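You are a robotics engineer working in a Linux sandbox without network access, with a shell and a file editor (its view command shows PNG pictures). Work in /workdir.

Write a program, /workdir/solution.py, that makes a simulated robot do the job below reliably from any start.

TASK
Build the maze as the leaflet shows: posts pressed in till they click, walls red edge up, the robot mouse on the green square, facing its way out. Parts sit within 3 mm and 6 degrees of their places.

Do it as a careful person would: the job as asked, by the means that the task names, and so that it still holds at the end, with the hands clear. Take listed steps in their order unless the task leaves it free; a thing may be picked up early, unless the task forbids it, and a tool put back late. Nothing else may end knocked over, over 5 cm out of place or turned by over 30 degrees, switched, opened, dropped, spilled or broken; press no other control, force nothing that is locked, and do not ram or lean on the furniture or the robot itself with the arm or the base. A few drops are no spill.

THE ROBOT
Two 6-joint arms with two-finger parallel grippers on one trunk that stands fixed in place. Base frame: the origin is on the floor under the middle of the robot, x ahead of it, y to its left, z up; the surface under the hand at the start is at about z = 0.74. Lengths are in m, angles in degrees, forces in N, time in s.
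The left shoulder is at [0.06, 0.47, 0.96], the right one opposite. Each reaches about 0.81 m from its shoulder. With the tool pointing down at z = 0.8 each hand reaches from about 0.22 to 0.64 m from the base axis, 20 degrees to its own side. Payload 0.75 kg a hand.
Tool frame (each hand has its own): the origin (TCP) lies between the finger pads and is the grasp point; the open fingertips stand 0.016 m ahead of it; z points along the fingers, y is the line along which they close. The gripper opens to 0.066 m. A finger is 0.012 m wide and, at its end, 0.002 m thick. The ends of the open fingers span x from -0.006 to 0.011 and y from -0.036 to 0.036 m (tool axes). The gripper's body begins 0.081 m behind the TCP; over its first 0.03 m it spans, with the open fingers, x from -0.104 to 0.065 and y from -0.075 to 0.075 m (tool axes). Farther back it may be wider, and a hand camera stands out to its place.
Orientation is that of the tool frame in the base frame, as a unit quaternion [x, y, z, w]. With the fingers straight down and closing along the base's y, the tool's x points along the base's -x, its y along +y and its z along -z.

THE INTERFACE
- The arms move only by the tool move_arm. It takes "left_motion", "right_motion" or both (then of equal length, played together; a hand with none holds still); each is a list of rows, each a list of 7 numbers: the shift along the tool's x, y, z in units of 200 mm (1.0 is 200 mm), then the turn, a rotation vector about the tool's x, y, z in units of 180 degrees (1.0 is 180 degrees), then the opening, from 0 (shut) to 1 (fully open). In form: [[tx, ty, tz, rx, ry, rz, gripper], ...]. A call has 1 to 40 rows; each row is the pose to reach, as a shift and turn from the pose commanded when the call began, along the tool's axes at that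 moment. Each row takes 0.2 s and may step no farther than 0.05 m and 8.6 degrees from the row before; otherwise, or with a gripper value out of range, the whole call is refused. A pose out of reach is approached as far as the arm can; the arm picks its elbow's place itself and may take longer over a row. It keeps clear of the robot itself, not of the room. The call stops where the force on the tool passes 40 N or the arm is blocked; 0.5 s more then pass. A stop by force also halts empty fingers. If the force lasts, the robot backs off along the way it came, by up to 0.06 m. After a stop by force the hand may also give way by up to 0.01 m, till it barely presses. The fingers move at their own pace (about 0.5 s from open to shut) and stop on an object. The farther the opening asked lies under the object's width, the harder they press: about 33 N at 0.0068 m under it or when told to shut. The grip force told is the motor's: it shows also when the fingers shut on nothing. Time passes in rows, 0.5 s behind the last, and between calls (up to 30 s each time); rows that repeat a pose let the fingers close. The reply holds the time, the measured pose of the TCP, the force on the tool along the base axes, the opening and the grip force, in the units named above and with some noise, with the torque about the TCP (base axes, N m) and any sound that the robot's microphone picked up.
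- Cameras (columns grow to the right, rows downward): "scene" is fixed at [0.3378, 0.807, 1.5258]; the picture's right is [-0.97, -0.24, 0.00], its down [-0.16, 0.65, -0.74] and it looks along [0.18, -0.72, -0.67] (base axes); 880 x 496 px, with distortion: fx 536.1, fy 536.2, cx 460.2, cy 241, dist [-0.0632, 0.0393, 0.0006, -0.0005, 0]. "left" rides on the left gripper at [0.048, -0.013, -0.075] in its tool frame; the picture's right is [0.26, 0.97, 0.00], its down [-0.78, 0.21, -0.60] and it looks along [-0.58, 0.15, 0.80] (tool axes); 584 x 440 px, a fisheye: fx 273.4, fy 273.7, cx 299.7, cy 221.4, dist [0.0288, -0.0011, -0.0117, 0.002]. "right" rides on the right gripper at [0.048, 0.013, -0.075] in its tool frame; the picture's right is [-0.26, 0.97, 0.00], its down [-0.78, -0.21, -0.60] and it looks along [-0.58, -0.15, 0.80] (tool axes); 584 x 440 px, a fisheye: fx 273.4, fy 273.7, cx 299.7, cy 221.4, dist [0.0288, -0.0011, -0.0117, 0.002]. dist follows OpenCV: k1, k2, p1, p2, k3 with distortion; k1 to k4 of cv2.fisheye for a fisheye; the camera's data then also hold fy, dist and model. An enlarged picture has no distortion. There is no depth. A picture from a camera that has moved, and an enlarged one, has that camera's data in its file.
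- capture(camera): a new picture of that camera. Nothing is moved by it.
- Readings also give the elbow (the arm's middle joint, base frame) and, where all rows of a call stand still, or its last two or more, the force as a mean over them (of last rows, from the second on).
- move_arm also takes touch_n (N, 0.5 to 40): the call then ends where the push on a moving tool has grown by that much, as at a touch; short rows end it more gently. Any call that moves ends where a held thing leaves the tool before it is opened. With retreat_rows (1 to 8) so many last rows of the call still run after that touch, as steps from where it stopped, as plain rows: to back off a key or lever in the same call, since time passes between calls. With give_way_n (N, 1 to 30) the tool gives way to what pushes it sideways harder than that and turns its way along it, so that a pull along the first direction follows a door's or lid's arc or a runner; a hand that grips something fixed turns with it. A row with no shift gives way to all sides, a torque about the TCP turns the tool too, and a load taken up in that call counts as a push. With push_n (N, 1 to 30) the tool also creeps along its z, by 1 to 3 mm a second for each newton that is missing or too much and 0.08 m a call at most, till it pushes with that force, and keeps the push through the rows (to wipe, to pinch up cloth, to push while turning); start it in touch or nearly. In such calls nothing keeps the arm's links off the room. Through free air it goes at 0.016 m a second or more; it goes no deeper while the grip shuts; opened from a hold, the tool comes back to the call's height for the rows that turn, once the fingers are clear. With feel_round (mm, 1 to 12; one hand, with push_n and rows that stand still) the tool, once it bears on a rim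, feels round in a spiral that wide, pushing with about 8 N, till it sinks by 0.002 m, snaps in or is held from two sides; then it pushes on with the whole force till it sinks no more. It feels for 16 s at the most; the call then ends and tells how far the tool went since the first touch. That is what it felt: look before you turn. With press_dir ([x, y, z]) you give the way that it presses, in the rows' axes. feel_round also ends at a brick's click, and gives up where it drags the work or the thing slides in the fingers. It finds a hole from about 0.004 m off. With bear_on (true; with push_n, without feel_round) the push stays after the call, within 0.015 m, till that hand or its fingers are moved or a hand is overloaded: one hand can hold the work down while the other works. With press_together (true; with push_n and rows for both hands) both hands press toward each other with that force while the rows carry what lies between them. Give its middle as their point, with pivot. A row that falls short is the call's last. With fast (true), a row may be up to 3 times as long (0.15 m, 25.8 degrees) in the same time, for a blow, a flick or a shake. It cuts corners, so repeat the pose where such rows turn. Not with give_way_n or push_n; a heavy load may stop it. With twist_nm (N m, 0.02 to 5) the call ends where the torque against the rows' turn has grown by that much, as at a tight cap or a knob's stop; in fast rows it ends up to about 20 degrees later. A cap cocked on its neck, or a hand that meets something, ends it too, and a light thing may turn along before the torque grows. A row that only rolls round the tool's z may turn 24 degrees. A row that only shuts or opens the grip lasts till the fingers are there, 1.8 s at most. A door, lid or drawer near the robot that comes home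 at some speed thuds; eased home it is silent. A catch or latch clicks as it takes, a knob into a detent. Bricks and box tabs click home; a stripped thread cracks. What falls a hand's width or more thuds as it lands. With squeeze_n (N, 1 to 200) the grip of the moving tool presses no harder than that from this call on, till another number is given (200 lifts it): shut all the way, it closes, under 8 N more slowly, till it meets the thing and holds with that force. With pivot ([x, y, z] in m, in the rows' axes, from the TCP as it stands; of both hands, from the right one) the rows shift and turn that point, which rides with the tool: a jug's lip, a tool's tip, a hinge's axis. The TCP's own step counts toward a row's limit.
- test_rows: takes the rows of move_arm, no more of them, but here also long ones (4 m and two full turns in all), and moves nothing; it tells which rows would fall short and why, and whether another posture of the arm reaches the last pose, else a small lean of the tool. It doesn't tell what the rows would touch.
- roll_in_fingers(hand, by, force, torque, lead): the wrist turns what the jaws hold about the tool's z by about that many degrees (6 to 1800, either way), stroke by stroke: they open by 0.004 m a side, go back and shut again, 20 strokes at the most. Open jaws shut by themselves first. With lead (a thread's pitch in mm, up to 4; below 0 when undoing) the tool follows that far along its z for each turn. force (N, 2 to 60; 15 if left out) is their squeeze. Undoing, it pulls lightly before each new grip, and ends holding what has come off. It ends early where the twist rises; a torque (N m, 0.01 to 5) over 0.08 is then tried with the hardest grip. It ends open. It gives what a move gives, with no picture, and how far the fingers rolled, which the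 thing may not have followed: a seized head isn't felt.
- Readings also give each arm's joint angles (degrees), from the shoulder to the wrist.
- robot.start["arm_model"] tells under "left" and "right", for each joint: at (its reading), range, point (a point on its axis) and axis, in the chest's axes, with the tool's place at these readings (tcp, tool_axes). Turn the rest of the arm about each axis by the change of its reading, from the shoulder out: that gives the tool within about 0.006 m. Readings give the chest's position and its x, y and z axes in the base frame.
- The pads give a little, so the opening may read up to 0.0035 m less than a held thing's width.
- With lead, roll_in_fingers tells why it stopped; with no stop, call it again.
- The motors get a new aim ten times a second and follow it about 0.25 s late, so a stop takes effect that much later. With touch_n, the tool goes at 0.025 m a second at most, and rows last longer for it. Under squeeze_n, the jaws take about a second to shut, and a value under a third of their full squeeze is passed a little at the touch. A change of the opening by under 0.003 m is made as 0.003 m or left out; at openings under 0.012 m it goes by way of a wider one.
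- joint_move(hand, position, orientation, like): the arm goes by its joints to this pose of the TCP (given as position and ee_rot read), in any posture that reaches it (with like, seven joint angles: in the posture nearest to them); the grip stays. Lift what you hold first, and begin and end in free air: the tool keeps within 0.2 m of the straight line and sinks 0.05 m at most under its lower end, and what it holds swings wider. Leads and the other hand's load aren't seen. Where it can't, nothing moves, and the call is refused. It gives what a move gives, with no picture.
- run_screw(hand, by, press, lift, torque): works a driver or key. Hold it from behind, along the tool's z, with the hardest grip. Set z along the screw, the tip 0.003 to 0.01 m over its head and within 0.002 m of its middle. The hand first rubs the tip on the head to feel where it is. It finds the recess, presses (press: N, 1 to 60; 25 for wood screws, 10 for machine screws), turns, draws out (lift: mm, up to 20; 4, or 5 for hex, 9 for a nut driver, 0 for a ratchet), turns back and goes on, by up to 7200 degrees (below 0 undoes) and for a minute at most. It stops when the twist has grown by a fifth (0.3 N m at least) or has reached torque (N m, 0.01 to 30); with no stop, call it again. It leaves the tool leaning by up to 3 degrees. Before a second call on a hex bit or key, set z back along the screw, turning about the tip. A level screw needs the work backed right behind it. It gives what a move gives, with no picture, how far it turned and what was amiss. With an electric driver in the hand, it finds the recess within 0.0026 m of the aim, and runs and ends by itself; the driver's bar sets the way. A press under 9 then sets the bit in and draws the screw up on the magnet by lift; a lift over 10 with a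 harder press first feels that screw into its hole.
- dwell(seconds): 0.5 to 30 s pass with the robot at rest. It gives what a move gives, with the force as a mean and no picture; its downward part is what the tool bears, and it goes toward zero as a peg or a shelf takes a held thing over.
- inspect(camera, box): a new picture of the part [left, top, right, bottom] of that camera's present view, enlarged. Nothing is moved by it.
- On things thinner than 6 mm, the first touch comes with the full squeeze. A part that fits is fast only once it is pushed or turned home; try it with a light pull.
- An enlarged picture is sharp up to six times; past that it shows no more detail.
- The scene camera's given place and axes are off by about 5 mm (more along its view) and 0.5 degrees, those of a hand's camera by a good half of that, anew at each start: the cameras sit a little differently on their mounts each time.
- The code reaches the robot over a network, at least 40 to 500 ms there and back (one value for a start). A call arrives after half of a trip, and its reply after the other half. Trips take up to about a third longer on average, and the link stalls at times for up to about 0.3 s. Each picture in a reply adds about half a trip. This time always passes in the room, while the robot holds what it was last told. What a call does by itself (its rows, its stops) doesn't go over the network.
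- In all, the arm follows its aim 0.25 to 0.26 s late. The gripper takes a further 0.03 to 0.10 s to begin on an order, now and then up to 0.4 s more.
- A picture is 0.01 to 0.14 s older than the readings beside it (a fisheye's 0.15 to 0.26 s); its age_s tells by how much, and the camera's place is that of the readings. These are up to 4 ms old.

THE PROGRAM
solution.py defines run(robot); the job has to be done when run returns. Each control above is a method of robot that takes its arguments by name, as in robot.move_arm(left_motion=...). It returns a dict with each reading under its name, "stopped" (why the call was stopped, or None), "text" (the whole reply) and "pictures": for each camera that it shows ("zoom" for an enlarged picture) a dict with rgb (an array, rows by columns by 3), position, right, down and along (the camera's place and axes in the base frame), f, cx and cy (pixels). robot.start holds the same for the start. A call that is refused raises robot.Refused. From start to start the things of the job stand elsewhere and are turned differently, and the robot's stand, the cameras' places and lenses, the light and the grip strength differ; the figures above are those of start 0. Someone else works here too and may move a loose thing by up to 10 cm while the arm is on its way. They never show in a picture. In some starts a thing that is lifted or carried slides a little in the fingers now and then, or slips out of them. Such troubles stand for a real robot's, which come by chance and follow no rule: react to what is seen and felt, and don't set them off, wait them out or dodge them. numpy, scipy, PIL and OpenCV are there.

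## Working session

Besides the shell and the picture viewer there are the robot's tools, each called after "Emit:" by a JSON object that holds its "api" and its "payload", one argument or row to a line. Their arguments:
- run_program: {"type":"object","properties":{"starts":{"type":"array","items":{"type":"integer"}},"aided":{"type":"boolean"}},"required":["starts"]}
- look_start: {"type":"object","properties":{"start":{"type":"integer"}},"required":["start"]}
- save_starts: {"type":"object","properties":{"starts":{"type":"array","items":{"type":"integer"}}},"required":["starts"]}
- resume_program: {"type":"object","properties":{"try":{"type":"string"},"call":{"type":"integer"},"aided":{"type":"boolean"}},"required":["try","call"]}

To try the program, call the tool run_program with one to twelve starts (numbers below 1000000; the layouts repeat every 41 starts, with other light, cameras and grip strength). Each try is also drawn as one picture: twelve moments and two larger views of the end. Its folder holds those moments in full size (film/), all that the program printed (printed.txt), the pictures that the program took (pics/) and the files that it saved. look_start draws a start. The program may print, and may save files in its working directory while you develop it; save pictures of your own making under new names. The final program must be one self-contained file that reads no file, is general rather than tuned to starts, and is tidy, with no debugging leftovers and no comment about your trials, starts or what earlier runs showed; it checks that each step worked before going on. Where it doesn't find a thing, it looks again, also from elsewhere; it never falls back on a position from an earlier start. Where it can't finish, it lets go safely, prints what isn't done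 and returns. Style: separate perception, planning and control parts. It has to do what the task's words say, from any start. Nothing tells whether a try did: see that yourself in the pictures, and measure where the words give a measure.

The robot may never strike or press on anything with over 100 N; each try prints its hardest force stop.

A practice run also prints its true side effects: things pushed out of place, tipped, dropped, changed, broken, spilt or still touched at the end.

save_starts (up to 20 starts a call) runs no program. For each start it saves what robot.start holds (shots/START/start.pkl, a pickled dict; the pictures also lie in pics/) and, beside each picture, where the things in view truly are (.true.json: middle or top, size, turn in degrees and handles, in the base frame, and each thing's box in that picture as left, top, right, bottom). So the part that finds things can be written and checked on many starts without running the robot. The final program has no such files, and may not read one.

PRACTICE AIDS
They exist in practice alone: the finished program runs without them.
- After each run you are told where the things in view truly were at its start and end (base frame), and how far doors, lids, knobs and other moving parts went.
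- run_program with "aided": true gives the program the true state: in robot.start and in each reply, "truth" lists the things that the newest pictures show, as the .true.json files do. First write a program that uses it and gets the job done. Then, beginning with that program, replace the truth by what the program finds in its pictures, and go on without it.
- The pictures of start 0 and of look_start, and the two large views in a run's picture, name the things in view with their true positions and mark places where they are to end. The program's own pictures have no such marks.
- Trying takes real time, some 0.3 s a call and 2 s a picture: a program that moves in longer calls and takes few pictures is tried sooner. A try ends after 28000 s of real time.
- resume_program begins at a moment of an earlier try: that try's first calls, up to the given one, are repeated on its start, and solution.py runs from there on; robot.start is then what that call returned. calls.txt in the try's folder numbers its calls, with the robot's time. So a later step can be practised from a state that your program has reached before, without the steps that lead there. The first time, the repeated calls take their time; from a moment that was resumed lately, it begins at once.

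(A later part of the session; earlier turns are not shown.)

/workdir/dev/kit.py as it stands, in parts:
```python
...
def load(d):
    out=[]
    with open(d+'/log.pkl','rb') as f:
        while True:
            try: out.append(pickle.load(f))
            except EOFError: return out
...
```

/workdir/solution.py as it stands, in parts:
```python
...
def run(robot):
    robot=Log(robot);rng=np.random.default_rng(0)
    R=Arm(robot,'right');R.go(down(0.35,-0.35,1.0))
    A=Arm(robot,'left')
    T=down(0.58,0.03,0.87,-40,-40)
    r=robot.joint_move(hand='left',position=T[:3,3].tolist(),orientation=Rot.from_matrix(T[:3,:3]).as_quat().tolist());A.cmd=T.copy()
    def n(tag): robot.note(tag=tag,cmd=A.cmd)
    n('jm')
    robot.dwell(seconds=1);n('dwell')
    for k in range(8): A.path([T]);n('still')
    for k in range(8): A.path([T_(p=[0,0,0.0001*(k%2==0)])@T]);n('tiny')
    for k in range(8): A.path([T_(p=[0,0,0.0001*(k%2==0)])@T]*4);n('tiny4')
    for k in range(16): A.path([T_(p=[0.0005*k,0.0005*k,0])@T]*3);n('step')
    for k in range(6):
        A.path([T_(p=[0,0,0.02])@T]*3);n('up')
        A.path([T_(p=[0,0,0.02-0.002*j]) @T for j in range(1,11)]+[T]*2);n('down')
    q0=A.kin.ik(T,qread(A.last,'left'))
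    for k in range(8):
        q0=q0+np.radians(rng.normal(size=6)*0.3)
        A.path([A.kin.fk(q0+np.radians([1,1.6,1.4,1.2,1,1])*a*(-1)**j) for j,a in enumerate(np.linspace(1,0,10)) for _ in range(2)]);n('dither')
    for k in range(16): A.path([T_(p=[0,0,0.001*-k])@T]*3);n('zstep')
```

```bash
mkdir -p /workdir/src; cd /workdir/src; cat > 00_head.py <<'E'
"""Build the practice maze: posts, walls, goal beacon and robot mouse.

All poses are 4 x 4 matrices in the board frame: its origin lies in the middle
of the maze floor, x points from the green square's row to the gold square's
row, y towards the green square's side and z up.  Lengths are in metres.
"""
import itertools

import cv2
import numpy as np
from scipy.spatial.transform import Rotation

MM = 1e-3
DEG = np.pi / 180
EX, EY, EZ = np.eye(3)


class Trouble(Exception):
    """A step did not work."""


# ----------------------------------------------------------------------------
# Geometry
# ----------------------------------------------------------------------------

def rot(vector):
    return cv2.Rodrigues(np.asarray(vector, float))[0]


def rotvec(matrix):
    return Rotation.from_matrix(matrix).as_rotvec()


def pose(position=(0, 0, 0), rotation=None):
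    T = np.eye(4)
    T[:3, 3] = position
    if rotation is not None:
        T[:3, :3] = rotation
    return T


def upright(position, yaw=0.0):
    return pose(position, rot(yaw * EZ))


def inv(T):
    return pose(-T[:3, :3].T @ T[:3, 3], T[:3, :3].T)


def apply(T, points):
    return np.asarray(points) @ T[:3, :3].T + T[:3, 3]


def exp6(x):
    return pose(x[:3], rot(x[3:]))


def log6(T):
    return np.r_[T[:3, 3], rotvec(T[:3, :3])]


def gap6(goal, T):
    """Shift and turn (about T's origin, in outer axes) that take T to goal."""
    return np.r_[goal[:3, 3] - T[:3, 3], rotvec(goal[:3, :3] @ T[:3, :3].T)]


def nudged(T, x):
    return pose(T[:3, 3] + x[:3], rot(x[3:]) @ T[:3, :3])


def raised(T, height):
    return pose(height * EZ) @ T


def unit(v):
    return v / (np.linalg.norm(v, axis=-1, keepdims=True) + 1e-12)


def yaw_of(T):
    return np.arctan2(T[1, 0], T[0, 0])


def tilt_of(T):
    return np.arccos(np.clip(T[2, 2], -1, 1))


def wrap(angle, period=2 * np.pi):
    return (angle + period / 2) % period - period / 2


def orthonormal(columns):
    u, _, v = np.linalg.svd(np.array(columns, float).T)
    return u @ v


def tool_pose(position, heading, lean=0.0, roll=0.0):
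    """Fingers down, then leaning towards the heading and rolled about it."""
    turn = rot(heading * EZ) @ rot(roll * EX) @ rot(-lean * EY)
    return pose(position, turn @ np.diag([-1.0, 1.0, -1.0]))
E
cat > 10_kit.py <<'E'


# ----------------------------------------------------------------------------
# The kit and its leaflet
# ----------------------------------------------------------------------------

PITCH = 90 * MM
HEIGHT = 40 * MM
TABLE = -12 * MM
PEG = 9 * MM

# Grid points are (column, row) as in the leaflet's view from above.
POST_HOLES = [(i, j) for i in (1, 2, 3) for j in (1, 2)]
GREEN_CELL = (0.5, 0.5)
GOLD_CELL = (2.5, 2.5)

RED, GREEN = (1, -1, 0), (-1, 1, 0)
WHITE, GOLD, BLUE = (0, 0.3, 0.7), (0.5, 0.5, -1), (-1, 0, 1)


def grid(column, row, z=0.0):
    return np.array([(row - 1.5) * PITCH, (2 - column) * PITCH, z])


def wall_place(a, b):
    return upright((grid(*a) + grid(*b)) / 2, 0 if a[0] == b[0] else 90 * DEG)


def line(a, b, inward, colour, count):
    """Edge samples, one a row: point, direction, way into the face, colour."""
    a, b = np.array(a, float), np.array(b, float)
    points = a + np.outer((np.arange(count) + 0.5) / count, b - a)
    return np.hstack([points, np.tile(np.r_[unit(b - a), inward, colour], (count, 1))])


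def rectangle(centre, hx, hy, colour, nx, ny, side=1):
    c, rows = np.array(centre, float), []
    for s in (-1, 1):
        rows.append(line(c + [-0.85 * hx, s * hy, 0], c + [0.85 * hx, s * hy, 0], -s * side * EY, colour, nx))
        rows.append(line(c + [s * hx, -0.85 * hy, 0], c + [s * hx, 0.85 * hy, 0], -s * side * EX, colour, ny))
    return np.vstack(rows)


def moved(T, edges):
    R = T[:3, :3].T
    return np.hstack([apply(T, edges[:, :3]), edges[:, 3:6] @ R, edges[:, 6:9] @ R, edges[:, 9:]])


def post_top(count):
    ribs = [rectangle((a * 5.1 * MM, b * 5.1 * MM, HEIGHT), 1.9 * MM, 1.9 * MM, RED, count, count)
            for a in (-1, 1) for b in (-1, 1)]
    return np.vstack(ribs + [rectangle((0, 0, HEIGHT), 3.3 * MM, 3.3 * MM, RED, count, count)])


def socket(centre):
    c = centre + 0.1 * MM * EZ
    return np.vstack([rectangle(c, 6.6 * MM, 6.6 * MM, WHITE, 4, 4),
                      rectangle(c, 3.6 * MM, 3.6 * MM, WHITE, 3, 3, side=-1)])


RIM_POSTS = [(i, j) for i in range(5) for j in range(4) if (i, j) not in POST_HOLES]
RIM_WALLS = ([((i, j), (i, j + 1)) for i in (0, 4) for j in range(3)]
             + [((i, j), (i + 1, j)) for j in (0, 3) for i in range(4)])


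def board_edges():
    rows = [socket(grid(*hole)) for hole in POST_HOLES + [GOLD_CELL]]
    rows += [moved(pose(grid(*point)), post_top(1)) for point in RIM_POSTS]
    for ends in RIM_WALLS:
        T = wall_place(*ends)
        rows.append(moved(T, rectangle((0, 0, HEIGHT), 40 * MM, 5.9 * MM, RED, 12, 0)))
        s = -np.sign(T[:3, 1] @ T[:3, 3])
        rows.append(moved(T, line((-34 * MM, s * 6 * MM, 0), (34 * MM, s * 6 * MM, 0), EZ, WHITE, 8)))
    for cell, colour in ((GREEN_CELL, GREEN), (GOLD_CELL, GOLD)):
        rows.append(rectangle(grid(*cell, 0.1 * MM), 33 * MM, 33 * MM, colour, 12, 12))
    return np.vstack(rows)


def box(T, half_x, half_y, bottom, top):
    """A solid as the pose of its middle and its half sizes."""
    return T @ pose((0, 0, (bottom + top) / 2)), np.array([half_x, half_y, (top - bottom) / 2])


BOARD_EDGES = board_edges()
RIM_SOLIDS = ([box(pose(grid(2, j)), 6 * MM, 2 * PITCH, 0, HEIGHT) for j in (0, 3)]
              + [box(pose(grid(i, 1.5)), 1.5 * PITCH, 6 * MM, 0, HEIGHT) for i in (0, 4)])
E
cat > 20_vision.py <<'E'


# ----------------------------------------------------------------------------
# Perception
# ----------------------------------------------------------------------------

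class Lens:
    """Projection of a camera: pinhole, with radial distortion, or fisheye."""

    def __init__(self, picture):
        self.focal = np.array([picture["f"], picture.get("fy", picture["f"])])
        self.centre = np.array([picture["cx"], picture["cy"]])
        self.model = picture.get("model")
        self.dist = picture.get("dist")

    def project(self, points):
        k = self.dist
        if self.model == "fisheye":
            r = np.hypot(points[:, 0], points[:, 1]) + 1e-12
            t = np.arctan2(r, points[:, 2])
            bent = t * np.polyval([k[3], k[2], k[1], k[0], 1], np.minimum(t * t, 2.0))
            return self.centre + self.focal * points[:, :2] * (bent / r)[:, None]
        xy = points[:, :2] / np.maximum(points[:, 2:], 1e-4)
        if self.model:
            xy = xy * np.polyval([k[4], k[1], k[0], 1], np.minimum((xy ** 2).sum(1), 1.5))[:, None]
        return self.centre + self.focal * xy


class View:
    """A picture together with the pose of the camera that took it."""

    def __init__(self, picture):
        self.lens = Lens(picture)
        self.image = picture["rgb"].astype(np.float32)
        axes = orthonormal([picture["right"], picture["down"], picture["along"]])
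        self.told = pose(picture["position"], axes)
        self.pose = self.told
        self.blinds = []

    def pixels(self, points):
        """Where the points lie in the picture, and whether they are in it."""
        local = apply(inv(self.pose), points)
        uv = self.lens.project(local)
        size = np.array(self.image.shape[1::-1])
        inside = (local[:, 2] > 0.01) & (uv > 3).all(1) & (uv < size - 4).all(1)
        if self.lens.model == "fisheye":
            inside &= np.linalg.norm(uv - self.lens.centre, axis=1) < 1.03 * self.lens.focal[0]
        return uv, inside

    def sample(self, uv):
        """Colours at a two-dimensional array of pixel positions."""
        uv = np.clip(uv, -10, 5000).astype(np.float32)
        return cv2.remap(self.image, uv[..., 0], uv[..., 1], cv2.INTER_LINEAR, borderMode=cv2.BORDER_REPLICATE)

    def plan(self, centre, half, step):
        """The picture laid on a level plane: colours, points and validity."""
        xs, ys = (np.arange(-h, h, step) for h in half)
        points = np.stack(np.meshgrid(xs, ys, [0.0], indexing="ij"), -1)[:, :, 0] + centre
        uv, inside = self.pixels(points.reshape(-1, 3))
        inside = inside.reshape(points.shape[:2])
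        return self.sample(uv.reshape(*inside.shape, 2)) * inside[..., None], points, inside


def colour_mask(rgb, colour):
    r, g, b = np.moveaxis(rgb, -1, 0)
    if colour == RED:
        return (r - g > 40) & (g < 0.62 * r) & (g - b < 0.45 * (r - g))
    if colour == GREEN:
        return (g - r > 20) & (r < 0.75 * g) & (g > b)
    if colour == BLUE:
        return (b - r > 35) & (r < 0.65 * b) & (b > g)
    return (g - b > 55) & (b < 0.6 * g) & (r > 0.9 * g) & (g > 0.62 * r)


def hidden(points, eye, solids):
    """Which points lie behind one of the solids, seen from the eye."""
    result = np.zeros(len(points), bool)
    for T, half in solids:
        p = apply(inv(T), points)
        d = apply(inv(T), eye) - p
        length = np.linalg.norm(d, axis=1)
        d = np.where(np.abs(d) < 1e-9, 1e-9, d) / length[:, None]
        a, b = (-half - p) / d, (half - p) / d
        enter, leave = np.minimum(a, b).max(1), np.maximum(a, b).min(1)
        result |= (leave > np.maximum(enter, 0) + 0.4 * MM) & (enter < length)
    return result


def find_edges(view, edges, solids, reach):
    """Search across each visible edge sample for the step of its colour.

    Returns the samples' indices, the places and normals of the steps found,
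    and how many samples were in sight.
    """
    uv, usable = view.pixels(edges[:, :3])
    index = np.flatnonzero(usable)
    index = index[~hidden(edges[index, :3], view.pose[:3, 3], list(solids) + view.blinds)]
    if not len(index):
        return index, np.zeros((0, 2)), np.zeros((0, 2)), 0
    e, uv = edges[index], uv[index]
    along = unit(view.pixels(e[:, :3] + 1e-4 * e[:, 3:6])[0] - uv)
    inward = view.pixels(e[:, :3] + 1e-4 * e[:, 6:9])[0] - uv
    normal = along[:, ::-1] * [-1, 1]
    normal *= np.sign((normal * inward).sum(1))[:, None]
    steps = np.arange(-reach - 3, reach + 4)
    across = uv[:, None] + steps[:, None] * normal[:, None]
    profile = sum(view.sample(across + s * along[:, None]) for s in (-1.2, 0, 1.2)) / 3
    profile = np.einsum("nkc,nc->nk", profile, e[:, 9:])
    slope = 0.7 * (profile[:, 3:-1] - profile[:, 1:-3]) + 0.3 * (profile[:, 4:] - profile[:, :-4])
    before, here, after = slope[:, :-2], slope[:, 1:-1], slope[:, 2:]
    steps = steps[3:-3]
    score = here * ((here >= before) & (here > after)) * (1 - 0.5 * (steps / reach) ** 2)
    n, j = np.arange(len(e)), score.argmax(1)
    a, b, c = before[n, j], here[n, j], after[n, j]
    found = (score[n, j] > 0) & (b > 14)
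    offset = steps[j] + 0.5 * (a - c) / np.minimum(a - 2 * b + c, -1e-6)
    return index[found], (uv + offset[:, None] * normal)[found], normal[found], len(e)


def edge_equations(view, points, places, normals, pivot):
    """Pixel misfits, and their change as the points shift and turn about pivot."""
    uv = view.pixels(points)[0]
    slope = np.stack([((view.pixels(points + 1e-5 * d)[0] - uv) * normals).sum(1) for d in np.eye(3)], 1) / 1e-5
    return ((uv - places) * normals).sum(1), np.hstack([slope, np.cross(points - pivot, slope)])


class Fit:
    """A pose from edges, with the number of samples that agree and were in sight."""

    def __init__(self, T, agree, seen, information):
        self.pose, self.agree, self.seen, self.information = T, agree, seen, information
        self.share = agree / max(seen, 1)


def fit_edges(views, start, model, spread, reaches):
    """Fit the pose of a thing to its edges in the views.

    model(T, eye) gives the thing's edges in its own frame and the solids that
    may hide them; spread is the doubt about start, as shift and turn.
    """
    T, prior = start, np.diag(1 / np.asarray(spread, float) ** 2)
    for reach in reaches:
        matches, seen = [], 0
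        for view in views:
            edges, solids = model(T, view.pose[:3, 3])
            index, places, normals, count = find_edges(view, moved(T, edges), solids, reach)
            matches.append((view, edges[index, :3], places, normals))
            seen += count
        for step in range(5):
            parts = [edge_equations(view, apply(T, points), places, normals, T[:3, 3])
                     for view, points, places, normals in matches]
            misfit, J = (np.concatenate(column) for column in zip(*parts))
            scale = max(0.9, 0.5 * reach * 0.8 ** step)
            weight = 1 / (scale ** 2 * (1 + (misfit / scale) ** 2) ** 2)
            information = J.T @ (J * weight[:, None])
            T = nudged(T, -np.linalg.solve(information + prior, J.T @ (weight * misfit) + prior @ gap6(T, start)))
    return Fit(T, int((np.abs(misfit) < 1.3).sum()), seen, information)


def register(views, solids, shift, turn, reaches):
    """Fit the pose of the camera that took the views to the board's edges."""
    camera = views[0].pose
    edges = moved(inv(camera), BOARD_EDGES)

    def model(T, eye):
        return edges, [(T @ inv(camera) @ middle, half) for middle, half in solids]

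    fit = fit_edges(views, camera, model, [shift] * 3 + [turn] * 3, reaches)
    fit.pose = camera @ inv(fit.pose) @ camera
    return fit


def guess_board(view, table_height):
    """Rough poses of the board in the view's frame, from its colours, best first."""
    step = 5 * MM
    centre = view.pose[:3, 3] * [1, 1, 0] + (table_height - TABLE) * EZ
    layers = []
    for colour, z, weight in ((RED, HEIGHT, 2.0), (GREEN, 0, 1.0), (GOLD, 0, 1.0)):
        rgb, points, _ = view.plan(centre + z * EZ, (0.8, 0.8), step)
        mask = cv2.GaussianBlur(colour_mask(rgb, colour).astype(np.float32), (0, 0), 2.0)
        layers.append((mask, BOARD_EDGES[(BOARD_EDGES[:, 9:] == colour).all(1), :3], weight))
    guesses, half = [], 50
    for yaw in np.arange(-180, 180, 5) * DEG:
        score = 0
        for mask, outline, weight in layers:
            template = np.zeros((2 * half + 1,) * 2, np.float32)
            cells = np.round(apply(upright((0, 0, 0), yaw), outline)[:, :2] / step).astype(int) + half
            np.add.at(template, tuple(cells.T), weight / len(cells))
            score = score + cv2.matchTemplate(mask, template, cv2.TM_CCORR)
        i, j = np.unravel_index(score.argmax(), score.shape)
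        guesses.append((score[i, j], upright(points[i + half, j + half], yaw)))
    return [T for _, T in sorted(guesses, key=lambda guess: -guess[0])[:3]]
E
cat > 30_arm.py <<'E'


# ----------------------------------------------------------------------------
# Arm model: kinematics, calibrated against the board
# ----------------------------------------------------------------------------

JOINTS = [0, 1, 3, 4, 5, 6]


class Chain:
    """Kinematics of one arm in the base frame, by its motors' readings."""

    def __init__(self, model, chest):
        self.rest = np.radians(model["at"])[JOINTS]
        self.points = apply(chest, np.array(model["point"])[JOINTS])
        self.axes = unit(np.array(model["axis"])[JOINTS] @ chest[:3, :3].T)
        self.tool = chest @ pose(model["tcp"], orthonormal(model["tool_axes"]))
        self.low, self.high = np.radians(model["range"])[JOINTS].T

    def forward(self, q):
        """The tool's pose and its Jacobian."""
        T, axes, points = np.eye(4), [], []
        for axis, point, angle in zip(self.axes, self.points, q - self.rest):
            axes.append(T[:3, :3] @ axis)
            points.append(apply(T, point))
            R = rot(axis * angle)
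            T = T @ pose(point - R @ point, R)
        T = T @ self.tool
        return T, np.vstack([np.cross(axes, T[:3, 3] - points).T, np.transpose(axes)])

    def angles(self, T, near, precision):
        """Joint angles from a pose reading and the coarser joint readings."""
        q, weight = near.copy(), 1 / np.r_[[0.12 * MM] * 3, [precision] * 3]
        for _ in range(2):
            F, J = self.forward(q)
            A = np.vstack([J * weight[:, None], np.eye(6) / (0.1 * DEG)])
            q += np.linalg.lstsq(A, np.r_[gap6(T, F) * weight, (near - q) / (0.1 * DEG)], rcond=None)[0]
        return q


class Calibration:
    """Where the tool and its camera truly are in the board frame.

    The unknowns are the joints' offsets, the camera's seat on the hand and
    the base's place in the board frame.
    """

    DOUBT = np.r_[np.array([1, 1, 1, 4, 4, 4]) * DEG, [4 * MM] * 3, [0.4 * DEG] * 3,
                  [50 * MM] * 3, 0.3 * DEG, 0.3 * DEG, 10 * DEG]
    PLAY = np.array([0.08, 0.04, 0.06, 0.1, 0.1, 0.1]) * DEG

    def __init__(self, chain, mount):
        self.chain, self.told_mount = chain, mount
        self.sightings = []
        self.restart(np.eye(4))

    def restart(self, base):
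        self.first_base, self.values = base, np.zeros(18)
        self.sightings.clear()
        self._unpack()

    def _unpack(self):
        self.offsets = self.values[:6]
        self.mount = self.told_mount @ exp6(self.values[6:12])
        self.base = exp6(self.values[12:]) @ self.first_base
        self.local = np.zeros(6)

    def forward(self, q):
        T, J = self.chain.forward(q + self.offsets + self.local)
        return self.base @ T, np.kron(np.eye(2), self.base[:3, :3]) @ J

    def tool(self, q):
        return self.forward(q)[0]

    def camera(self, q):
        return self.tool(q) @ self.mount

    def _camera_equations(self, q, fit):
        tool, J = self.forward(q)
        camera = tool @ self.mount
        lever = np.eye(6)
        lever[:3, 3:] = np.cross(np.eye(3), camera[:3, 3] - tool[:3, 3]).T
        about_origin = np.eye(6)
        about_origin[:3, 3:] = np.cross(np.eye(3), camera[:3, 3]).T
        joints = lever @ J
        noise = 4 * np.linalg.inv(fit.information + 1e-3 * np.eye(6)) + (joints * self.PLAY ** 2) @ joints.T
        slopes = np.hstack([joints, np.kron(np.eye(2), camera[:3, :3]), about_origin])
        return gap6(fit.pose, camera), slopes, np.linalg.inv(noise)

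    def add(self, q, fit):
        """Take in a sighting of the board and solve for the unknowns anew."""
        self.sightings.append((q, fit))
        for _ in range(4 if len(self.sightings) < 10 else 1):
            self._unpack()
            A, b = np.diag(1 / self.DOUBT ** 2), -self.values / self.DOUBT ** 2
            for sighting in self.sightings:
                gap, slopes, weight = self._camera_equations(*sighting)
                weight = weight / (1 + gap @ weight @ gap / 60) if len(self.sightings) > 4 else weight
                A, b = A + slopes.T @ weight @ slopes, b + slopes.T @ weight @ gap
            self.values = self.values + np.linalg.solve(A, b)
        self._unpack()
        gap, slopes, weight = self._camera_equations(q, fit)
        self.local = self.PLAY ** 2 * (slopes[:, :6].T @ weight @ gap)

    def solve(self, goal, q, low, high, lever=0.05):
        """Joint angles within bounds that come nearest to the goal, and the gap left."""
        weight = np.r_[1, 1, 1, [lever] * 3]
        q = np.clip(q, low, high)
        for _ in range(40):
            T, J = self.forward(q)
            gap = gap6(goal, T)
            J, free = J * weight[:, None], np.ones(6, bool)
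            for _ in range(2):
                A = J * free
                step = np.linalg.solve(A.T @ A + 2e-6 * np.eye(6), A.T @ (gap * weight))
                free &= ~(((q <= low) & (step < 0)) | ((q >= high) & (step > 0)))
            if np.abs(step).max() < 1e-5:
                break
            q = np.clip(q + step * min(1, 0.4 / np.abs(step).max()), low, high)
        return q, gap
E
cat > 50_control.py <<'E'


# ----------------------------------------------------------------------------
# Control
# ----------------------------------------------------------------------------

FULL_OPENING = 66 * MM


class Hand:
    """One arm with its gripper and camera, steered joint by joint.

    A joint stands still until its aim leads it by enough to overcome friction
    and sag; these leads are learnt for both directions as the arm moves.
    """

    def __init__(self, robot, name):
        start = robot.start
        self.robot, self.name = robot, name
        self.side = 1 if name == "left" else -1
        chest = pose(start["chest position"], orthonormal(start["chest axes"]))
        self.chain = Chain(start["arm_model"][name], chest)
        self.low = self.chain.low + np.array([5, 5, 20, 8, 113, 8]) * DEG
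        self.high = self.chain.high - np.array([5, 1, 10, 8, 6, 8]) * DEG
        self.read(start)
        picture = start["pictures"][name]
        self.lens = Lens(picture)
        self.model = Calibration(self.chain, inv(self.told) @ View(picture).told)
        self.leads = np.array([[-0.3, -2.0, -1.8, -0.4, -0.4, -0.3], [0.3, -0.2, -0.3, 0.4, 0.4, 0.3]]) * DEG
        self.opening = FULL_OPENING
        self.aim, self.command = self.q.copy(), None

    def read(self, reply):
        def value(key):
            return reply[f"{self.name}_{key}"]

        self.reply = reply
        self.told = pose(value("position"), Rotation.from_quat(value("ee_rot")).as_matrix())
        self.q = self.chain.angles(self.told, np.radians(value("joint angles"))[JOINTS], 0.06 * DEG)
        self.width, self.force = value("grip_width"), np.array(value("force"))

    @property
    def tool(self):
        return self.model.tool(self.q)

    def solve(self, goal, near=None):
        return self.model.solve(goal, self.q if near is None else near, self.low, self.high)

    def jump(self, T):
        """Go to a pose in the base frame; this also fixes what the arm is told."""
        self.read(self.robot.joint_move(hand=self.name, position=T[:3, 3].tolist(),
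                                        orientation=Rotation.from_matrix(T[:3, :3]).as_quat().tolist()))
        self.command, self.aim = T, self.q.copy()
        for _ in range(4):
            F, J = self.chain.forward(self.aim)
            self.aim += np.linalg.solve(J, gap6(T, F))

    def play(self, aims, pace=0.035, rest=1, **options):
        """Lead the joints through the aims, in rows of at most pace metres."""
        poses, q = [], self.aim
        for aim in aims:
            aim = np.clip(aim, self.low - 6 * DEG, self.high + 0.9 * DEG)
            count = 1
            while True:
                path = [self.chain.forward(q + (aim - q) * k / count)[0] for k in range(count + 1)]
                steps = np.array([gap6(a, b) for a, b in zip(path, path[1:])])
                excess = max(np.linalg.norm(steps[:, :3], axis=1).max() / pace,
                             np.linalg.norm(steps[:, 3:], axis=1).max() / min(8 * DEG, pace / 0.2))
                if excess <= 1:
                    break
                count = max(count + 1, int(count * excess))
            poses += [(T, q + (aim - q) * (k + 1) / count) for k, T in enumerate(path[1:])]
            q = aim
        poses += poses[-1:] * rest
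        for first in range(0, len(poses), 40):
            batch = poses[first:first + 40]
            rows = [np.r_[log6(inv(self.command) @ T) / np.repeat([0.2, np.pi], 3),
                          self.opening / FULL_OPENING].tolist() for T, _ in batch]
            reply = self.robot.move_arm(**{f"{self.name}_motion": rows}, **options)
            self.read(reply)
            self.command, self.aim = batch[-1]
            if reply["stopped"] or "out of reach" in reply["text"]:
                raise Trouble(f"the {self.name} arm was held up: {reply['stopped']} {reply['text'][-500:]}")

    def _lead(self, way):
        return np.where(way > 0, self.leads[1], np.where(way < 0, self.leads[0], self.aim - self.q))

    def _learn(self, way):
        lead = self.aim - self.q
        for row, sign in enumerate((-1, 1)):
            self.leads[row] = np.where(way == sign, lead, self.leads[row])
        crossed = self.leads[0] > self.leads[1] - 0.2 * DEG
        self.leads[0] = np.where(crossed & (way > 0), self.leads[1] - 0.2 * DEG, self.leads[0])
        self.leads[1] = np.where(crossed & (way < 0), self.leads[0] + 0.2 * DEG, self.leads[1])

    def travel(self, path, pace=0.035, rest=1):
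        """Go through joint positions without looking at the result."""
        aims, q = [], self.q
        for goal in path:
            way = np.tanh((goal - q) / (0.5 * DEG))
            aims.append(goal + self.leads.mean(0) + 0.4 * way * (self.leads[1] - self.leads[0]))
            q = goal
        self.play(aims, pace, rest)

    def creep(self, goal, share=0.8):
        """One slow step towards a pose, moving only the joints that need it."""
        q = self.solve(goal)[0]
        J = self.model.forward(self.q)[1]
        effect = np.hypot(np.linalg.norm(J[:3], axis=0), 0.06)
        way = np.sign(q - self.q) * (np.abs(q - self.q) * effect > 0.12 * MM)
        self.play([self.q + share * (q - self.q) * np.abs(way) + self._lead(way)], pace=3 * MM, rest=2)
        self._learn(way)

    def settle(self, goal, tolerance=0.5 * MM, tries=8):
        """Creep until the tool is at the goal; returns the distance left."""
        for k in range(tries + 1):
            gap = gap6(goal, self.tool)
            miss = max(np.linalg.norm(gap[:3]), 0.03 * np.linalg.norm(gap[3:]))
            trace("settle", self.name, k, gap[:3] / MM, gap[3:] / DEG, (self.aim - self.q) / DEG)  # dbg
            if miss < tolerance or k == tries:
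                return miss
            self.creep(goal)

    def grip(self, opening, **options):
        self.opening = opening
        self.play([self.aim], rest=3, **options)

    def picture(self, window=None):
        """A picture from this hand's camera, enlarged to the window if one is given."""
        if window is None:
            view = View(self.robot.capture(camera=self.name)["pictures"][self.name])
        else:
            view = View(self.robot.inspect(camera=self.name, box=[int(v) for v in window])["pictures"]["zoom"])
        self.q = self.chain.angles(view.told @ inv(self.model.told_mount), self.q, 0.03 * DEG)
        view.pose = self.model.camera(self.q)
        return view
E
cat > /workdir/dev/build.py <<'E'
import sys,glob,re
# build.py final | dev | testfile
src=''.join(open(f).read() for f in sorted(glob.glob('/workdir/src/[0-9]*.py')))
mode=sys.argv[1]
open('/workdir/dev/maze.py','w').write(src+'\n'+open('/workdir/dev/hooks.py').read())
if mode=='final':
    src=''.join(l for l in src.splitlines(True) if not l.rstrip().endswith('# dbg'))
else:
    src+='\n'+open('/workdir/dev/hooks.py').read()
    if mode!='dev': src+='\n'+open(mode).read()
    src+='\n_run=run\ndef run(robot):\n    _run(Log(robot))\n'
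open('/workdir/solution.py','w').write(src)
E
cat > /workdir/dev/hooks.py <<'E'
import pickle, os, time
np.set_printoptions(suppress=True,precision=2,linewidth=200)
_S={'f':None,'n':0,'pic':0,'t':None,'clock':0}
def trace(*a):
    if _S['t'] is None: return
    print(f"[{_S['n']} p{_S['pic']}]",*[f'{x:.2f}' if isinstance(x,float) else x for x in a],file=_S['t'],flush=True)
def keep(name,obj):
    if _S['f']: pickle.dump(('keep',name,obj),_S['f']);_S['f'].flush()
def vdump(v):
    return dict(pic=v.pic,pose=v.pose,blinds=v.blinds)
_vi=View.__init__
def _vi2(s,p): _vi(s,p);s.pic=p.get('n')
View.__init__=_vi2
class Log:
    def __init__(s,robot):
        s.r=robot;s.start=robot.start;s.Refused=robot.Refused;_S['f']=open('log.pkl','wb');_S['t']=open('trace.txt','w');s.put('start',{},robot.start)
    def put(s,name,kw,r):
        d=dict(r)
        for k,v in d.get('pictures',{}).items():
            if name!='start': _S['pic']+=1
            v['n']=_S['pic']
        if 'pictures' in d: d['pictures']={k:{a:b for a,b in v.items() if a!='rgb'} for k,v in d['pictures'].items()}
        pickle.dump((name,kw,d),_S['f']);_S['f'].flush()
        if 'truth' in r: s.truth=r['truth']
        if name!='start':
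            ex=[l for l in r.get('text','').split('\n') if not l.startswith(('clock','left_','right_','chest','left joints','right joints')) and 'times; it has' not in l and l.strip()]
            if name in('capture',): ex=[]
            if ex or r.get('stopped'): trace('TEXT',name,r.get('stopped'),ex)
    def __getattr__(s,name):
        def f(**kw):
            r=getattr(s.r,name)(**kw);_S['n']+=1;s.put(name,kw,r);return r
        return f
def loadlog(d):
    out=[]
    with open(d+'/log.pkl','rb') as f:
        while True:
            try: out.append(pickle.load(f))
            except EOFError: return out
def picfiles(d):
    import glob
    return [None]+[f for f in sorted(glob.glob(d+'/pics/*.png'),key=lambda f:int(f.split('/')[-1].split('_')[0])) if not f.split('/')[-1].startswith('000_')]
def loadview(d,n,T=None,blinds=()):
    import json
    f=picfiles(d)[n];p=json.load(open(f[:-4]+'.json'));p['rgb']=cv2.imread(f)[:,:,::-1].copy();p['n']=n;v=View(p)
    if T is not None: v.pose=T
    v.blinds=list(blinds)
    return v
E
cat > /workdir/dev/e1.py <<'E'
WIDE=(150,30,450,330)
def calibrate(h):
    rng=np.random.default_rng(0)
    view=h.picture();h.model.restart(np.eye(4));view.pose=view.told
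    best=None
    for B in guess_board(view,0.74):
        for k in range(4):
            view.pose=inv(B)@view.told
            if k: view.pose=nudged(view.pose,np.r_[rng.normal(size=3)*0.006,rng.normal(size=3)*0.02])
            f=register([view],RIM_SOLIDS,0.03,0.1,(16,16,10,6,3))
            trace('guess',log6(B),f.agree,f.seen)
            if best is None or f.agree>best.agree: best=f
    base=best.pose@inv(view.told);base=upright(base[:3,3],yaw_of(base))
    base[:3,3]+=best.pose[:3,3]-(base@view.told)[:3,3]
    h.model.restart(base);h.model.add(h.q,best)
    s=h.side
    for p,hd,ln in[((-.12,.12,.16),-40,10),((-.1,.1,.13),-5,20),((-.08,.1,.13),-80,25),((-.08,.05,.12),-85,50),((-.04,.04,.12),-40,50),((-.04,.1,.12),0,45),((-.12,.1,.11),-20,-10),((-.06,.14,.12),-110,10),((-.1,.05,.11),-45,25)]:
        q,gap=h.solve(tool_pose(np.array(p)*[1,s,1],s*hd*DEG,ln*DEG))
        h.travel([q],rest=3)
        v=h.picture();p0=v.pose
        f=register([v],RIM_SOLIDS,0.02,0.1,(16,10,6,3));z=h.picture(WIDE);v.pose=z.pose=f.pose
        f=register([v,z],RIM_SOLIDS,0.02,0.1,(4,3))
        h.model.add(h.q,f)
        trace('cal',gap[:3]/MM,f.agree,f.seen,gap6(f.pose,p0)[:3]/MM,gap6(f.pose,p0)[3:]/DEG,h.model.local/DEG,(q-h.q)/DEG)
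    m=h.model;trace('calib',m.offsets/DEG,m.values[6:9]/MM,m.values[9:12]/DEG,log6(inv(m.base))[:3]/MM,log6(inv(m.base))[3:]/DEG)
def home(h): return tool_pose((0.36,0.27*h.side,0.99),-35*DEG*h.side,10*DEG)
def run(robot):
    L,R=Hand(robot,'left'),Hand(robot,'right')
    for h in(R,L): h.jump(home(h))
    for h in(L,R):
        q0=h.q.copy()
        h.jump(tool_pose((0.42,0.14*h.side,0.97),-35*DEG*h.side,5*DEG));h.play([h.aim],rest=2)
        calibrate(h)
        for p,hd,ln in[((-.045,.09,.09),-45,20),((.045,0,.09),-45,45),((.045,.0,.085),-45,45),((.047,.002,.085),-45,45),((0.045,0.07,.09),-90,58)]:
            T=tool_pose(np.array(p)*[1,h.side,1],h.side*hd*DEG,ln*DEG);q,gap=h.solve(T);trace('goal',q/DEG,gap[:3]/MM,gap[3:]/DEG)
            if np.linalg.norm(gap6(T,h.tool)[:3])>0.01: h.travel([q])
            h.settle(h.model.tool(q),0.25*MM,10);trace('leads',h.leads[0]/DEG,h.leads[1]/DEG)
        h.travel([q0])
E
cd /workdir; python3 dev/build.py dev/e1.py
```

```text
(no output)
```

Emit:
{"api": "run_program", "payload": {
  "starts": [0],
  "aided": true
}}

```text
start 0: the program ran to its end; ended at 249 s after 170 calls; force stops 0; side effects: none; picture: runs/009_start0/film.png
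truly, at the start (base frame, m): maze wall middle [0.344, -0.26, 0.76], turned -89.0 degrees; maze wall middle [0.395, -0.229, 0.76], turned -70.0 degrees; maze wall middle [0.472, -0.284, 0.76], turned -82.0 degrees; maze wall middle [0.537, -0.32, 0.76], turned -111.0 degrees; maze wall middle [0.61, -0.316, 0.76], turned -99.0 degrees; maze wall middle [0.704, -0.334, 0.76], turned -105.0 degrees; goal beacon middle [0.645, 0.265, 0.77], turned 90.0 degrees; robot mouse middle [0.603, 0.413, 0.756], turned -50.0 degrees; maze post middle [0.455, 0.325, 0.768], turned -90.0 degrees; maze post middle [0.505, 0.325, 0.768], turned -90.0 degrees; maze post middle [0.555, 0.325, 0.768], turned -90.0 degrees; maze post middle [0.455, 0.275, 0.768], turned -90.0 degrees; maze post middle [0.505, 0.275, 0.768], turned -90.0 degrees; maze post middle [0.555, 0.275, 0.768], turned -90.0 degrees
truly, at the end (base frame, m): maze wall middle [0.344, -0.26, 0.76], turned -89.0 degrees; maze wall middle [0.395, -0.229, 0.76], turned -70.0 degrees; maze wall middle [0.472, -0.284, 0.76], turned -82.0 degrees; maze wall middle [0.537, -0.32, 0.76], turned -111.0 degrees; maze wall middle [0.61, -0.316, 0.76], turned -99.0 degrees; maze wall middle [0.704, -0.334, 0.76], turned -105.0 degrees; goal beacon middle [0.645, 0.265, 0.77], turned 90.0 degrees; robot mouse middle [0.603, 0.413, 0.756], turned -50.0 degrees; maze post middle [0.455, 0.325, 0.768], turned -90.0 degrees; maze post middle [0.505, 0.325, 0.768], turned -90.0 degrees; maze post middle [0.555, 0.325, 0.768], turned -90.0 degrees; maze post middle [0.455, 0.275, 0.768], turned -90.0 degrees; maze post middle [0.505, 0.275, 0.768], turned -90.0 degrees; maze post middle [0.555, 0.275, 0.768], turned -90.0 degrees
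```

```bash
cd /workdir; grep -v guess runs/009_start0/trace.txt | head -75; grep calib runs/009_start0/trace.txt;  grep guess runs/009_start0/trace.txt | awk '{print $(NF-1)}' | tr '\n' ' '
```

```text
[8 p3] cal [ 0. -0.  0.] 1304 1841 [0.15 0.28 0.08] [-0.18  0.12  0.03] [-0.01 -0.   -0.    0.02 -0.01  0.  ] [ 0.16  0.15  0.35 -0.21  0.12  0.01]
[11 p5] cal [ 0. -0.  0.] 906 1436 [-0.14  0.31 -0.32] [0.09 0.28 0.  ] [-0.01  0.01  0.02  0.02  0.02 -0.  ] [-0.08  0.06  0.18  0.1  -0.11  0.32]
[14 p7] cal [ 0. -0. -0.] 1046 1539 [ 0.82 -0.04  0.97] [-0.15  0.11  0.02] [-0.02 -0.02 -0.02  0.01  0.   -0.  ] [ 0.01 -0.14  0.82  0.05 -0.18 -0.19]
[17 p9] cal [ 0. -0. -0.] 951 1116 [0.35 0.84 0.2 ] [0.12 0.05 0.06] [-0.04 -0.01 -0.01 -0.02 -0.   -0.  ] [-0.13  0.02  0.21  0.23  0.24 -0.3 ]
[20 p11] cal [0. 0. 0.] 865 996 [-0.77 -0.25 -0.07] [ 0.06  0.24 -0.24] [ 0.06  0.01  0.03 -0.    0.07 -0.02] [-0.29 -0.04  0.35 -0.58 -0.4   0.48]
[23 p13] cal [ 0. -0.  0.] 771 860 [0.38 0.98 0.24] [0.13 0.04 0.17] [-0.03 -0.    0.03  0.    0.09 -0.02] [-0.02  0.38  0.39  0.1  -0.39  0.16]
[26 p15] cal [ 0. -0.  0.] 854 1342 [ 0.01  0.45 -0.05] [-0.19 -0.15 -0.06] [-0.04 -0.02 -0.02 -0.02 -0.02 -0.06] [ 0.06 -0.48  1.16 -0.22 -0.54  0.04]
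[29 p17] cal [ 0. -0.  0.] 1135 1697 [-0.17 -0.55  0.43] [-0.09  0.05  0.01] [ 0.01 -0.03 -0.04  0.04 -0.01 -0.01] [-0.06 -0.07 -0.04 -0.35  0.19 -0.15]
[32 p19] cal [ 0. -0.  0.] 1116 1484 [ 0.03  0.27 -0.48] [ 0.18  0.01 -0.  ] [-0.01  0.    0.   -0.04  0.02 -0.  ] [-0.1  -0.2   0.11  0.01  0.42  0.17]
[32 p19] calib [ 0.01  0.29 -0.02  0.4  -3.37  0.9 ] [-0.   -0.93 -0.5 ] [-0.16  0.2   0.14] [569.3   -3.27 750.43] [-0.28  0.26 -0.06]
[32 p19] goal [38.63 44.25 65.82  2.97 53.24 -9.  ] [ 0. -0. -0.] [ 0.  0. -0.]
[33 p19] settle left 0 [-1.67 -0.83 -1.61] [ 0.29 -0.   -0.16] [ 0.   -0.32 -1.5   0.01  0.27 -0.04]
[34 p19] settle left 1 [-0.73 -0.53  2.04] [-0.01  0.01 -0.08] [ 0.33 -0.43 -0.34 -0.33 -0.17  0.27]
[35 p19] settle left 2 [ 3.01 -2.27  3.76] [-1.06 -0.72 -0.08] [ 0.16 -2.19 -0.35  0.26 -0.59 -0.25]
[36 p19] settle left 3 [-4.37  3.1  -5.96] [ 1.    0.65 -0.11] [-0.12 -2.15 -0.87 -0.21 -0.4   0.03]
[37 p19] settle left 4 [-2.88 -0.97 -2.87] [ 0.03  0.57 -0.21] [ 0.26 -1.98 -0.36  0.12 -0.1  -0.02]
[38 p19] settle left 5 [ 0.74 -0.53  0.78] [ 0.03 -0.4  -0.08] [ 0.31 -0.51 -0.4  -0.09 -0.37 -0.07]
[39 p19] settle left 6 [-1.64  0.66 -1.57] [0.18 0.63 0.29] [ 0.3  -2.02 -0.45 -0.06  0.    0.1 ]
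[40 p19] settle left 7 [ 0.48 -0.24  0.79] [-0.3  -0.1   0.27] [ 0.26 -0.65 -0.73  0.23 -0.19  0.26]
[41 p19] settle left 8 [0.47 1.21 0.15] [ 0.25 -0.24 -0.3 ] [-0.16 -2.1  -0.25 -0.06 -0.42 -0.05]
[42 p19] settle left 9 [-0.82  0.68 -0.52] [0.17 0.31 0.29] [-0.13 -2.06 -0.3  -0.29 -0.07  0.17]
[43 p19] settle left 10 [ 0.75 -1.33  1.29] [-0.44 -0.04 -0.18] [ 0.22 -0.63 -0.51  0.23 -0.03 -0.16]
[43 p19] leads [-0.13 -2.06 -0.73  0.23 -0.23 -0.36] [ 0.22 -0.63 -0.3   0.43 -0.03 -0.16]
[43 p19] goal [ 39.25  62.82  38.7    7.54  37.02 -11.37] [ 0. -0.  0.] [ 0.  0. -0.]
[44 p19] settle left 0 [ 1.52 -2.85  1.19] [-0.18 -0.55  0.02] [ 0.33 -0.14 -1.96 -0.12 -0.16  0.12]
[45 p19] settle left 1 [ 1.8  -1.83  3.41] [-0.31 -0.66  0.14] [ 0.29 -0.61 -1.11 -0.15 -0.3   0.19]
[46 p19] settle left 2 [-0.02  0.29  1.21] [-0.13  0.03  0.  ] [ 0.22 -0.87 -0.74  0.18 -0.52 -0.05]
[47 p19] settle left 3 [0.27 0.91 0.72] [ 0.16 -0.01  0.1 ] [-0.15 -2.17 -0.24  0.1  -0.39 -0.13]
[48 p19] settle left 4 [ 0.5  -0.03  2.03] [ 0.04 -0.04  0.02] [-0.16 -2.15 -0.63 -0.2   0.16  0.15]
[49 p19] settle left 5 [ 1.67 -0.92  3.81] [-0.44 -0.62  0.06] [-0.17 -2.32 -0.8  -0.2  -0.46  0.12]
[50 p19] settle left 6 [-0.58  0.34 -0.79] [ 0.1   0.06 -0.05] [-0.15 -2.4  -0.47 -0.15 -0.65  0.05]
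[51 p19] settle left 7 [-0.7   0.12 -0.74] [ 0.25  0.33 -0.06] [-0.14 -2.24 -0.66 -0.21 -0.03  0.19]
[52 p19] settle left 8 [-0.36 -0.21 -0.12] [-0.    0.34  0.01] [ 0.2  -0.74 -1.19  0.    0.55  0.17]
[53 p19] settle left 9 [ 1.03 -0.37  1.48] [-0.36 -0.39  0.11] [-0.18 -0.91 -0.86  0.13 -0.2   0.12]
[54 p19] settle left 10 [-0.31  0.11 -0.3 ] [ 0.14 -0.06 -0.14] [-0.17 -2.26 -0.57  0.1  -0.29 -0.06]
[54 p19] leads [-0.17 -2.26 -0.86 -0.2  -0.29 -0.13] [ 0.2  -0.91 -0.57  0.1  -0.09  0.12]
[54 p19] goal [ 39.25  63.24  38.83   7.65  36.47 -11.5 ] [ 0. -0.  0.] [ 0.  0. -0.]
[54 p19] settle left 0 [-0.31  0.11 -5.3 ] [ 0.14 -0.06 -0.14] [-0.17 -2.26 -0.57  0.1  -0.29 -0.06]
[55 p19] settle left 1 [ 0.24  0.42 -2.91] [0.22 0.25 0.2 ] [ 0.21 -0.54 -1.12 -0.28  0.17  0.4 ]
[56 p19] settle left 2 [ 0.97 -1.22  1.57] [-0.15 -0.42 -0.25] [ 0.21 -0.47 -1.65 -0.28  0.17  0.11]
[57 p19] settle left 3 [0.04 0.31 0.54] [ 0.   -0.1   0.01] [ 0.2  -0.67 -1.29 -0.17 -0.18 -0.02]
[58 p19] settle left 4 [-2.32  0.84 -3.87] [0.07 0.7  0.06] [ 0.2  -2.38 -0.34  0.1  -0.21 -0.08]
[59 p19] settle left 5 [-0.85  1.37 -2.74] [ 0.48  0.13 -0.15] [ 0.18 -2.4  -0.08  0.04 -0.15 -0.2 ]
[60 p19] settle left 6 [ 0.2  -0.08 -0.96] [-0.19 -0.11  0.06] [-0.17 -2.39  0.12  0.01 -0.33 -0.04]
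[61 p19] settle left 7 [-0.25  0.35 -1.77] [-0.02  0.01  0.01] [-0.18 -2.41  0.45  0.29 -0.81 -0.09]
[62 p19] settle left 8 [-0.21 -0.06 -0.79] [ 0.11  0.01 -0.09] [-0.16 -2.3   0.32  0.25 -0.68 -0.07]
[63 p19] settle left 9 [-0.58  1.06 -1.72] [ 0.53  0.01 -0.19] [ 0.21 -0.71 -1.08 -0.06 -0.17 -0.11]
[64 p19] settle left 10 [ 2.21 -0.93  4.2 ] [-0.07 -0.49 -0.02] [ 0.19 -2.09 -0.76 -0.31  0.21  0.14]
[64 p19] leads [-0.16 -2.09 -1.08 -0.31 -0.68  0.14] [ 0.21 -0.71 -0.76  0.25  0.21  0.34]
[64 p19] goal [ 38.98  63.36  38.59   7.97  36.62 -11.96] [ 0. -0.  0.] [ 0.  0. -0.]
[64 p19] settle left 0 [4.21 1.07 4.2 ] [-0.07 -0.49 -0.02] [ 0.19 -2.09 -0.76 -0.31  0.21  0.14]
[65 p19] settle left 1 [ 2.55 -0.15  3.29] [-0.31 -0.28  0.18] [-0.23 -0.58 -1.67 -0.36  0.32  0.35]
[66 p19] settle left 2 [-0.06  0.41 -0.72] [0.02 0.15 0.1 ] [-0.23 -0.59 -1.48 -0.34  0.34  0.64]
[67 p19] settle left 3 [ 0.89 -0.72  1.47] [-0.26 -0.41 -0.06] [-0.22 -0.63 -0.75 -0.25 -0.12  0.43]
[68 p19] settle left 4 [-2.11  0.56 -2.78] [ 0.48  0.34 -0.36] [-0.18 -2.17 -0.32  0.4  -0.33 -0.2 ]
[69 p19] settle left 5 [-0.18 -0.11  0.29] [ 0.19  0.05 -0.18] [ 0.21 -2.07 -0.71  0.37  0.24 -0.29]
[70 p19] settle left 6 [ 0.25  1.72 -3.16] [ 0.26 -0.15  0.24] [ 0.19 -0.74 -0.67 -0.17 -0.5   0.09]
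[71 p19] settle left 7 [-2.28  0.8  -3.78] [ 0.49  0.42 -0.04] [-0.12 -2.15  0.01 -0.48 -0.47  0.52]
[72 p19] settle left 8 [-1.73 -1.71 -0.53] [-0.06  0.23 -0.52] [ 0.25 -2.03 -0.27  0.37 -0.03 -0.35]
[73 p19] settle left 9 [1.11 0.69 0.63] [ 0.05 -0.01  0.28] [ 0.19 -0.65 -0.98 -0.01  0.14  0.13]
[74 p19] settle left 10 [ 0.87 -0.7   2.46] [-0.43 -0.25  0.03] [-0.15 -0.8  -0.91  0.19 -0.23  0.06]
[74 p19] leads [-0.15 -2.03 -0.91  0.19 -0.47 -0.14] [ 0.19 -0.8  -0.27  0.39 -0.23  0.06]
[74 p19] goal [ 23.05  69.    33.36  60.24  65.2  -89.77] [ 0.5  -0.21 -0.12] [ 0.05  1.19 -1.9 ]
[75 p19] settle left 0 [-3.2  -1.58 -2.99] [ 0.01  0.67 -0.73] [ 0.01 -0.27 -1.62  0.3   0.67  0.25]
[76 p19] settle left 1 [-2.37 -1.48 -1.32] [-0.07  0.57 -0.27] [ 0.31 -0.76 -0.82  0.32 -0.05  0.26]
[77 p19] settle left 2 [-0.64 -0.61 -0.81] [ 0.21 -0.12 -0.25] [ 0.37 -0.65 -1.07  0.21  0.01  0.23]
[78 p19] settle left 3 [-0.28 -0.37 -0.14] [ 0.16 -0.22 -0.02] [ 0.43 -0.88 -0.67 -0.04 -0.26 -0.01]
[79 p19] settle left 4 [0.01 0.78 0.54] [-0.27  0.18 -0.13] [ 0.27 -1.88 -0.52  0.26 -0.06 -0.16]
[80 p19] settle left 5 [ 0.02  0.77 -0.24] [-0.01  0.4   0.09] [-0.21 -0.8  -0.84  0.38  0.31  0.3 ]
[81 p19] settle left 6 [ 1.21  0.67 -0.31] [ 0.06 -0.14  0.33] [-0.24 -0.92 -0.58  0.39 -0.12  0.09]
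[82 p19] settle left 7 [-1.94 -0.5  -0.62] [-0.03  0.06 -0.54] [-0.19 -1.82 -0.37  0.51  0.17 -0.19]
[83 p19] settle left 8 [ 0.92 -0.11  0.74] [ 0.07 -0.23  0.1 ] [ 0.28 -0.89 -0.64  0.17  0.17  0.02]
[84 p19] settle left 9 [ 0.31 -0.33  1.31] [-0.04 -0.03 -0.03] [ 0.29 -0.83 -1.17 -0.09  0.14  0.16]
[85 p19] settle left 10 [ 0.37 -0.32  1.61] [-0.16  0.02 -0.02] [ 0.26 -0.75 -1.5  -0.03  0.51  0.4 ]
[85 p19] leads [-0.19 -1.82 -1.5  -0.03  0.14  0.02] [ 0.29 -0.75 -0.64  0.17  0.51  0.4 ]
[32 p19] calib [ 0.01  0.29 -0.02  0.4  -3.37  0.9 ] [-0.   -0.93 -0.5 ] [-0.16  0.2   0.14] [569.3   -3.27 750.43] [-0.28  0.26 -0.06]
[116 p38] calib [0.01 0.09 0.11 0.06 0.12 0.49] [-1.8  -0.89 -5.96] [-0.13  0.04  0.06] [558.37   0.91 751.63] [0.08 0.15 0.23]
617 617 617 617 617 208 617 617 617 617 617 617 595 595 596 595 596 596 596 596 595 596 596 596 
```

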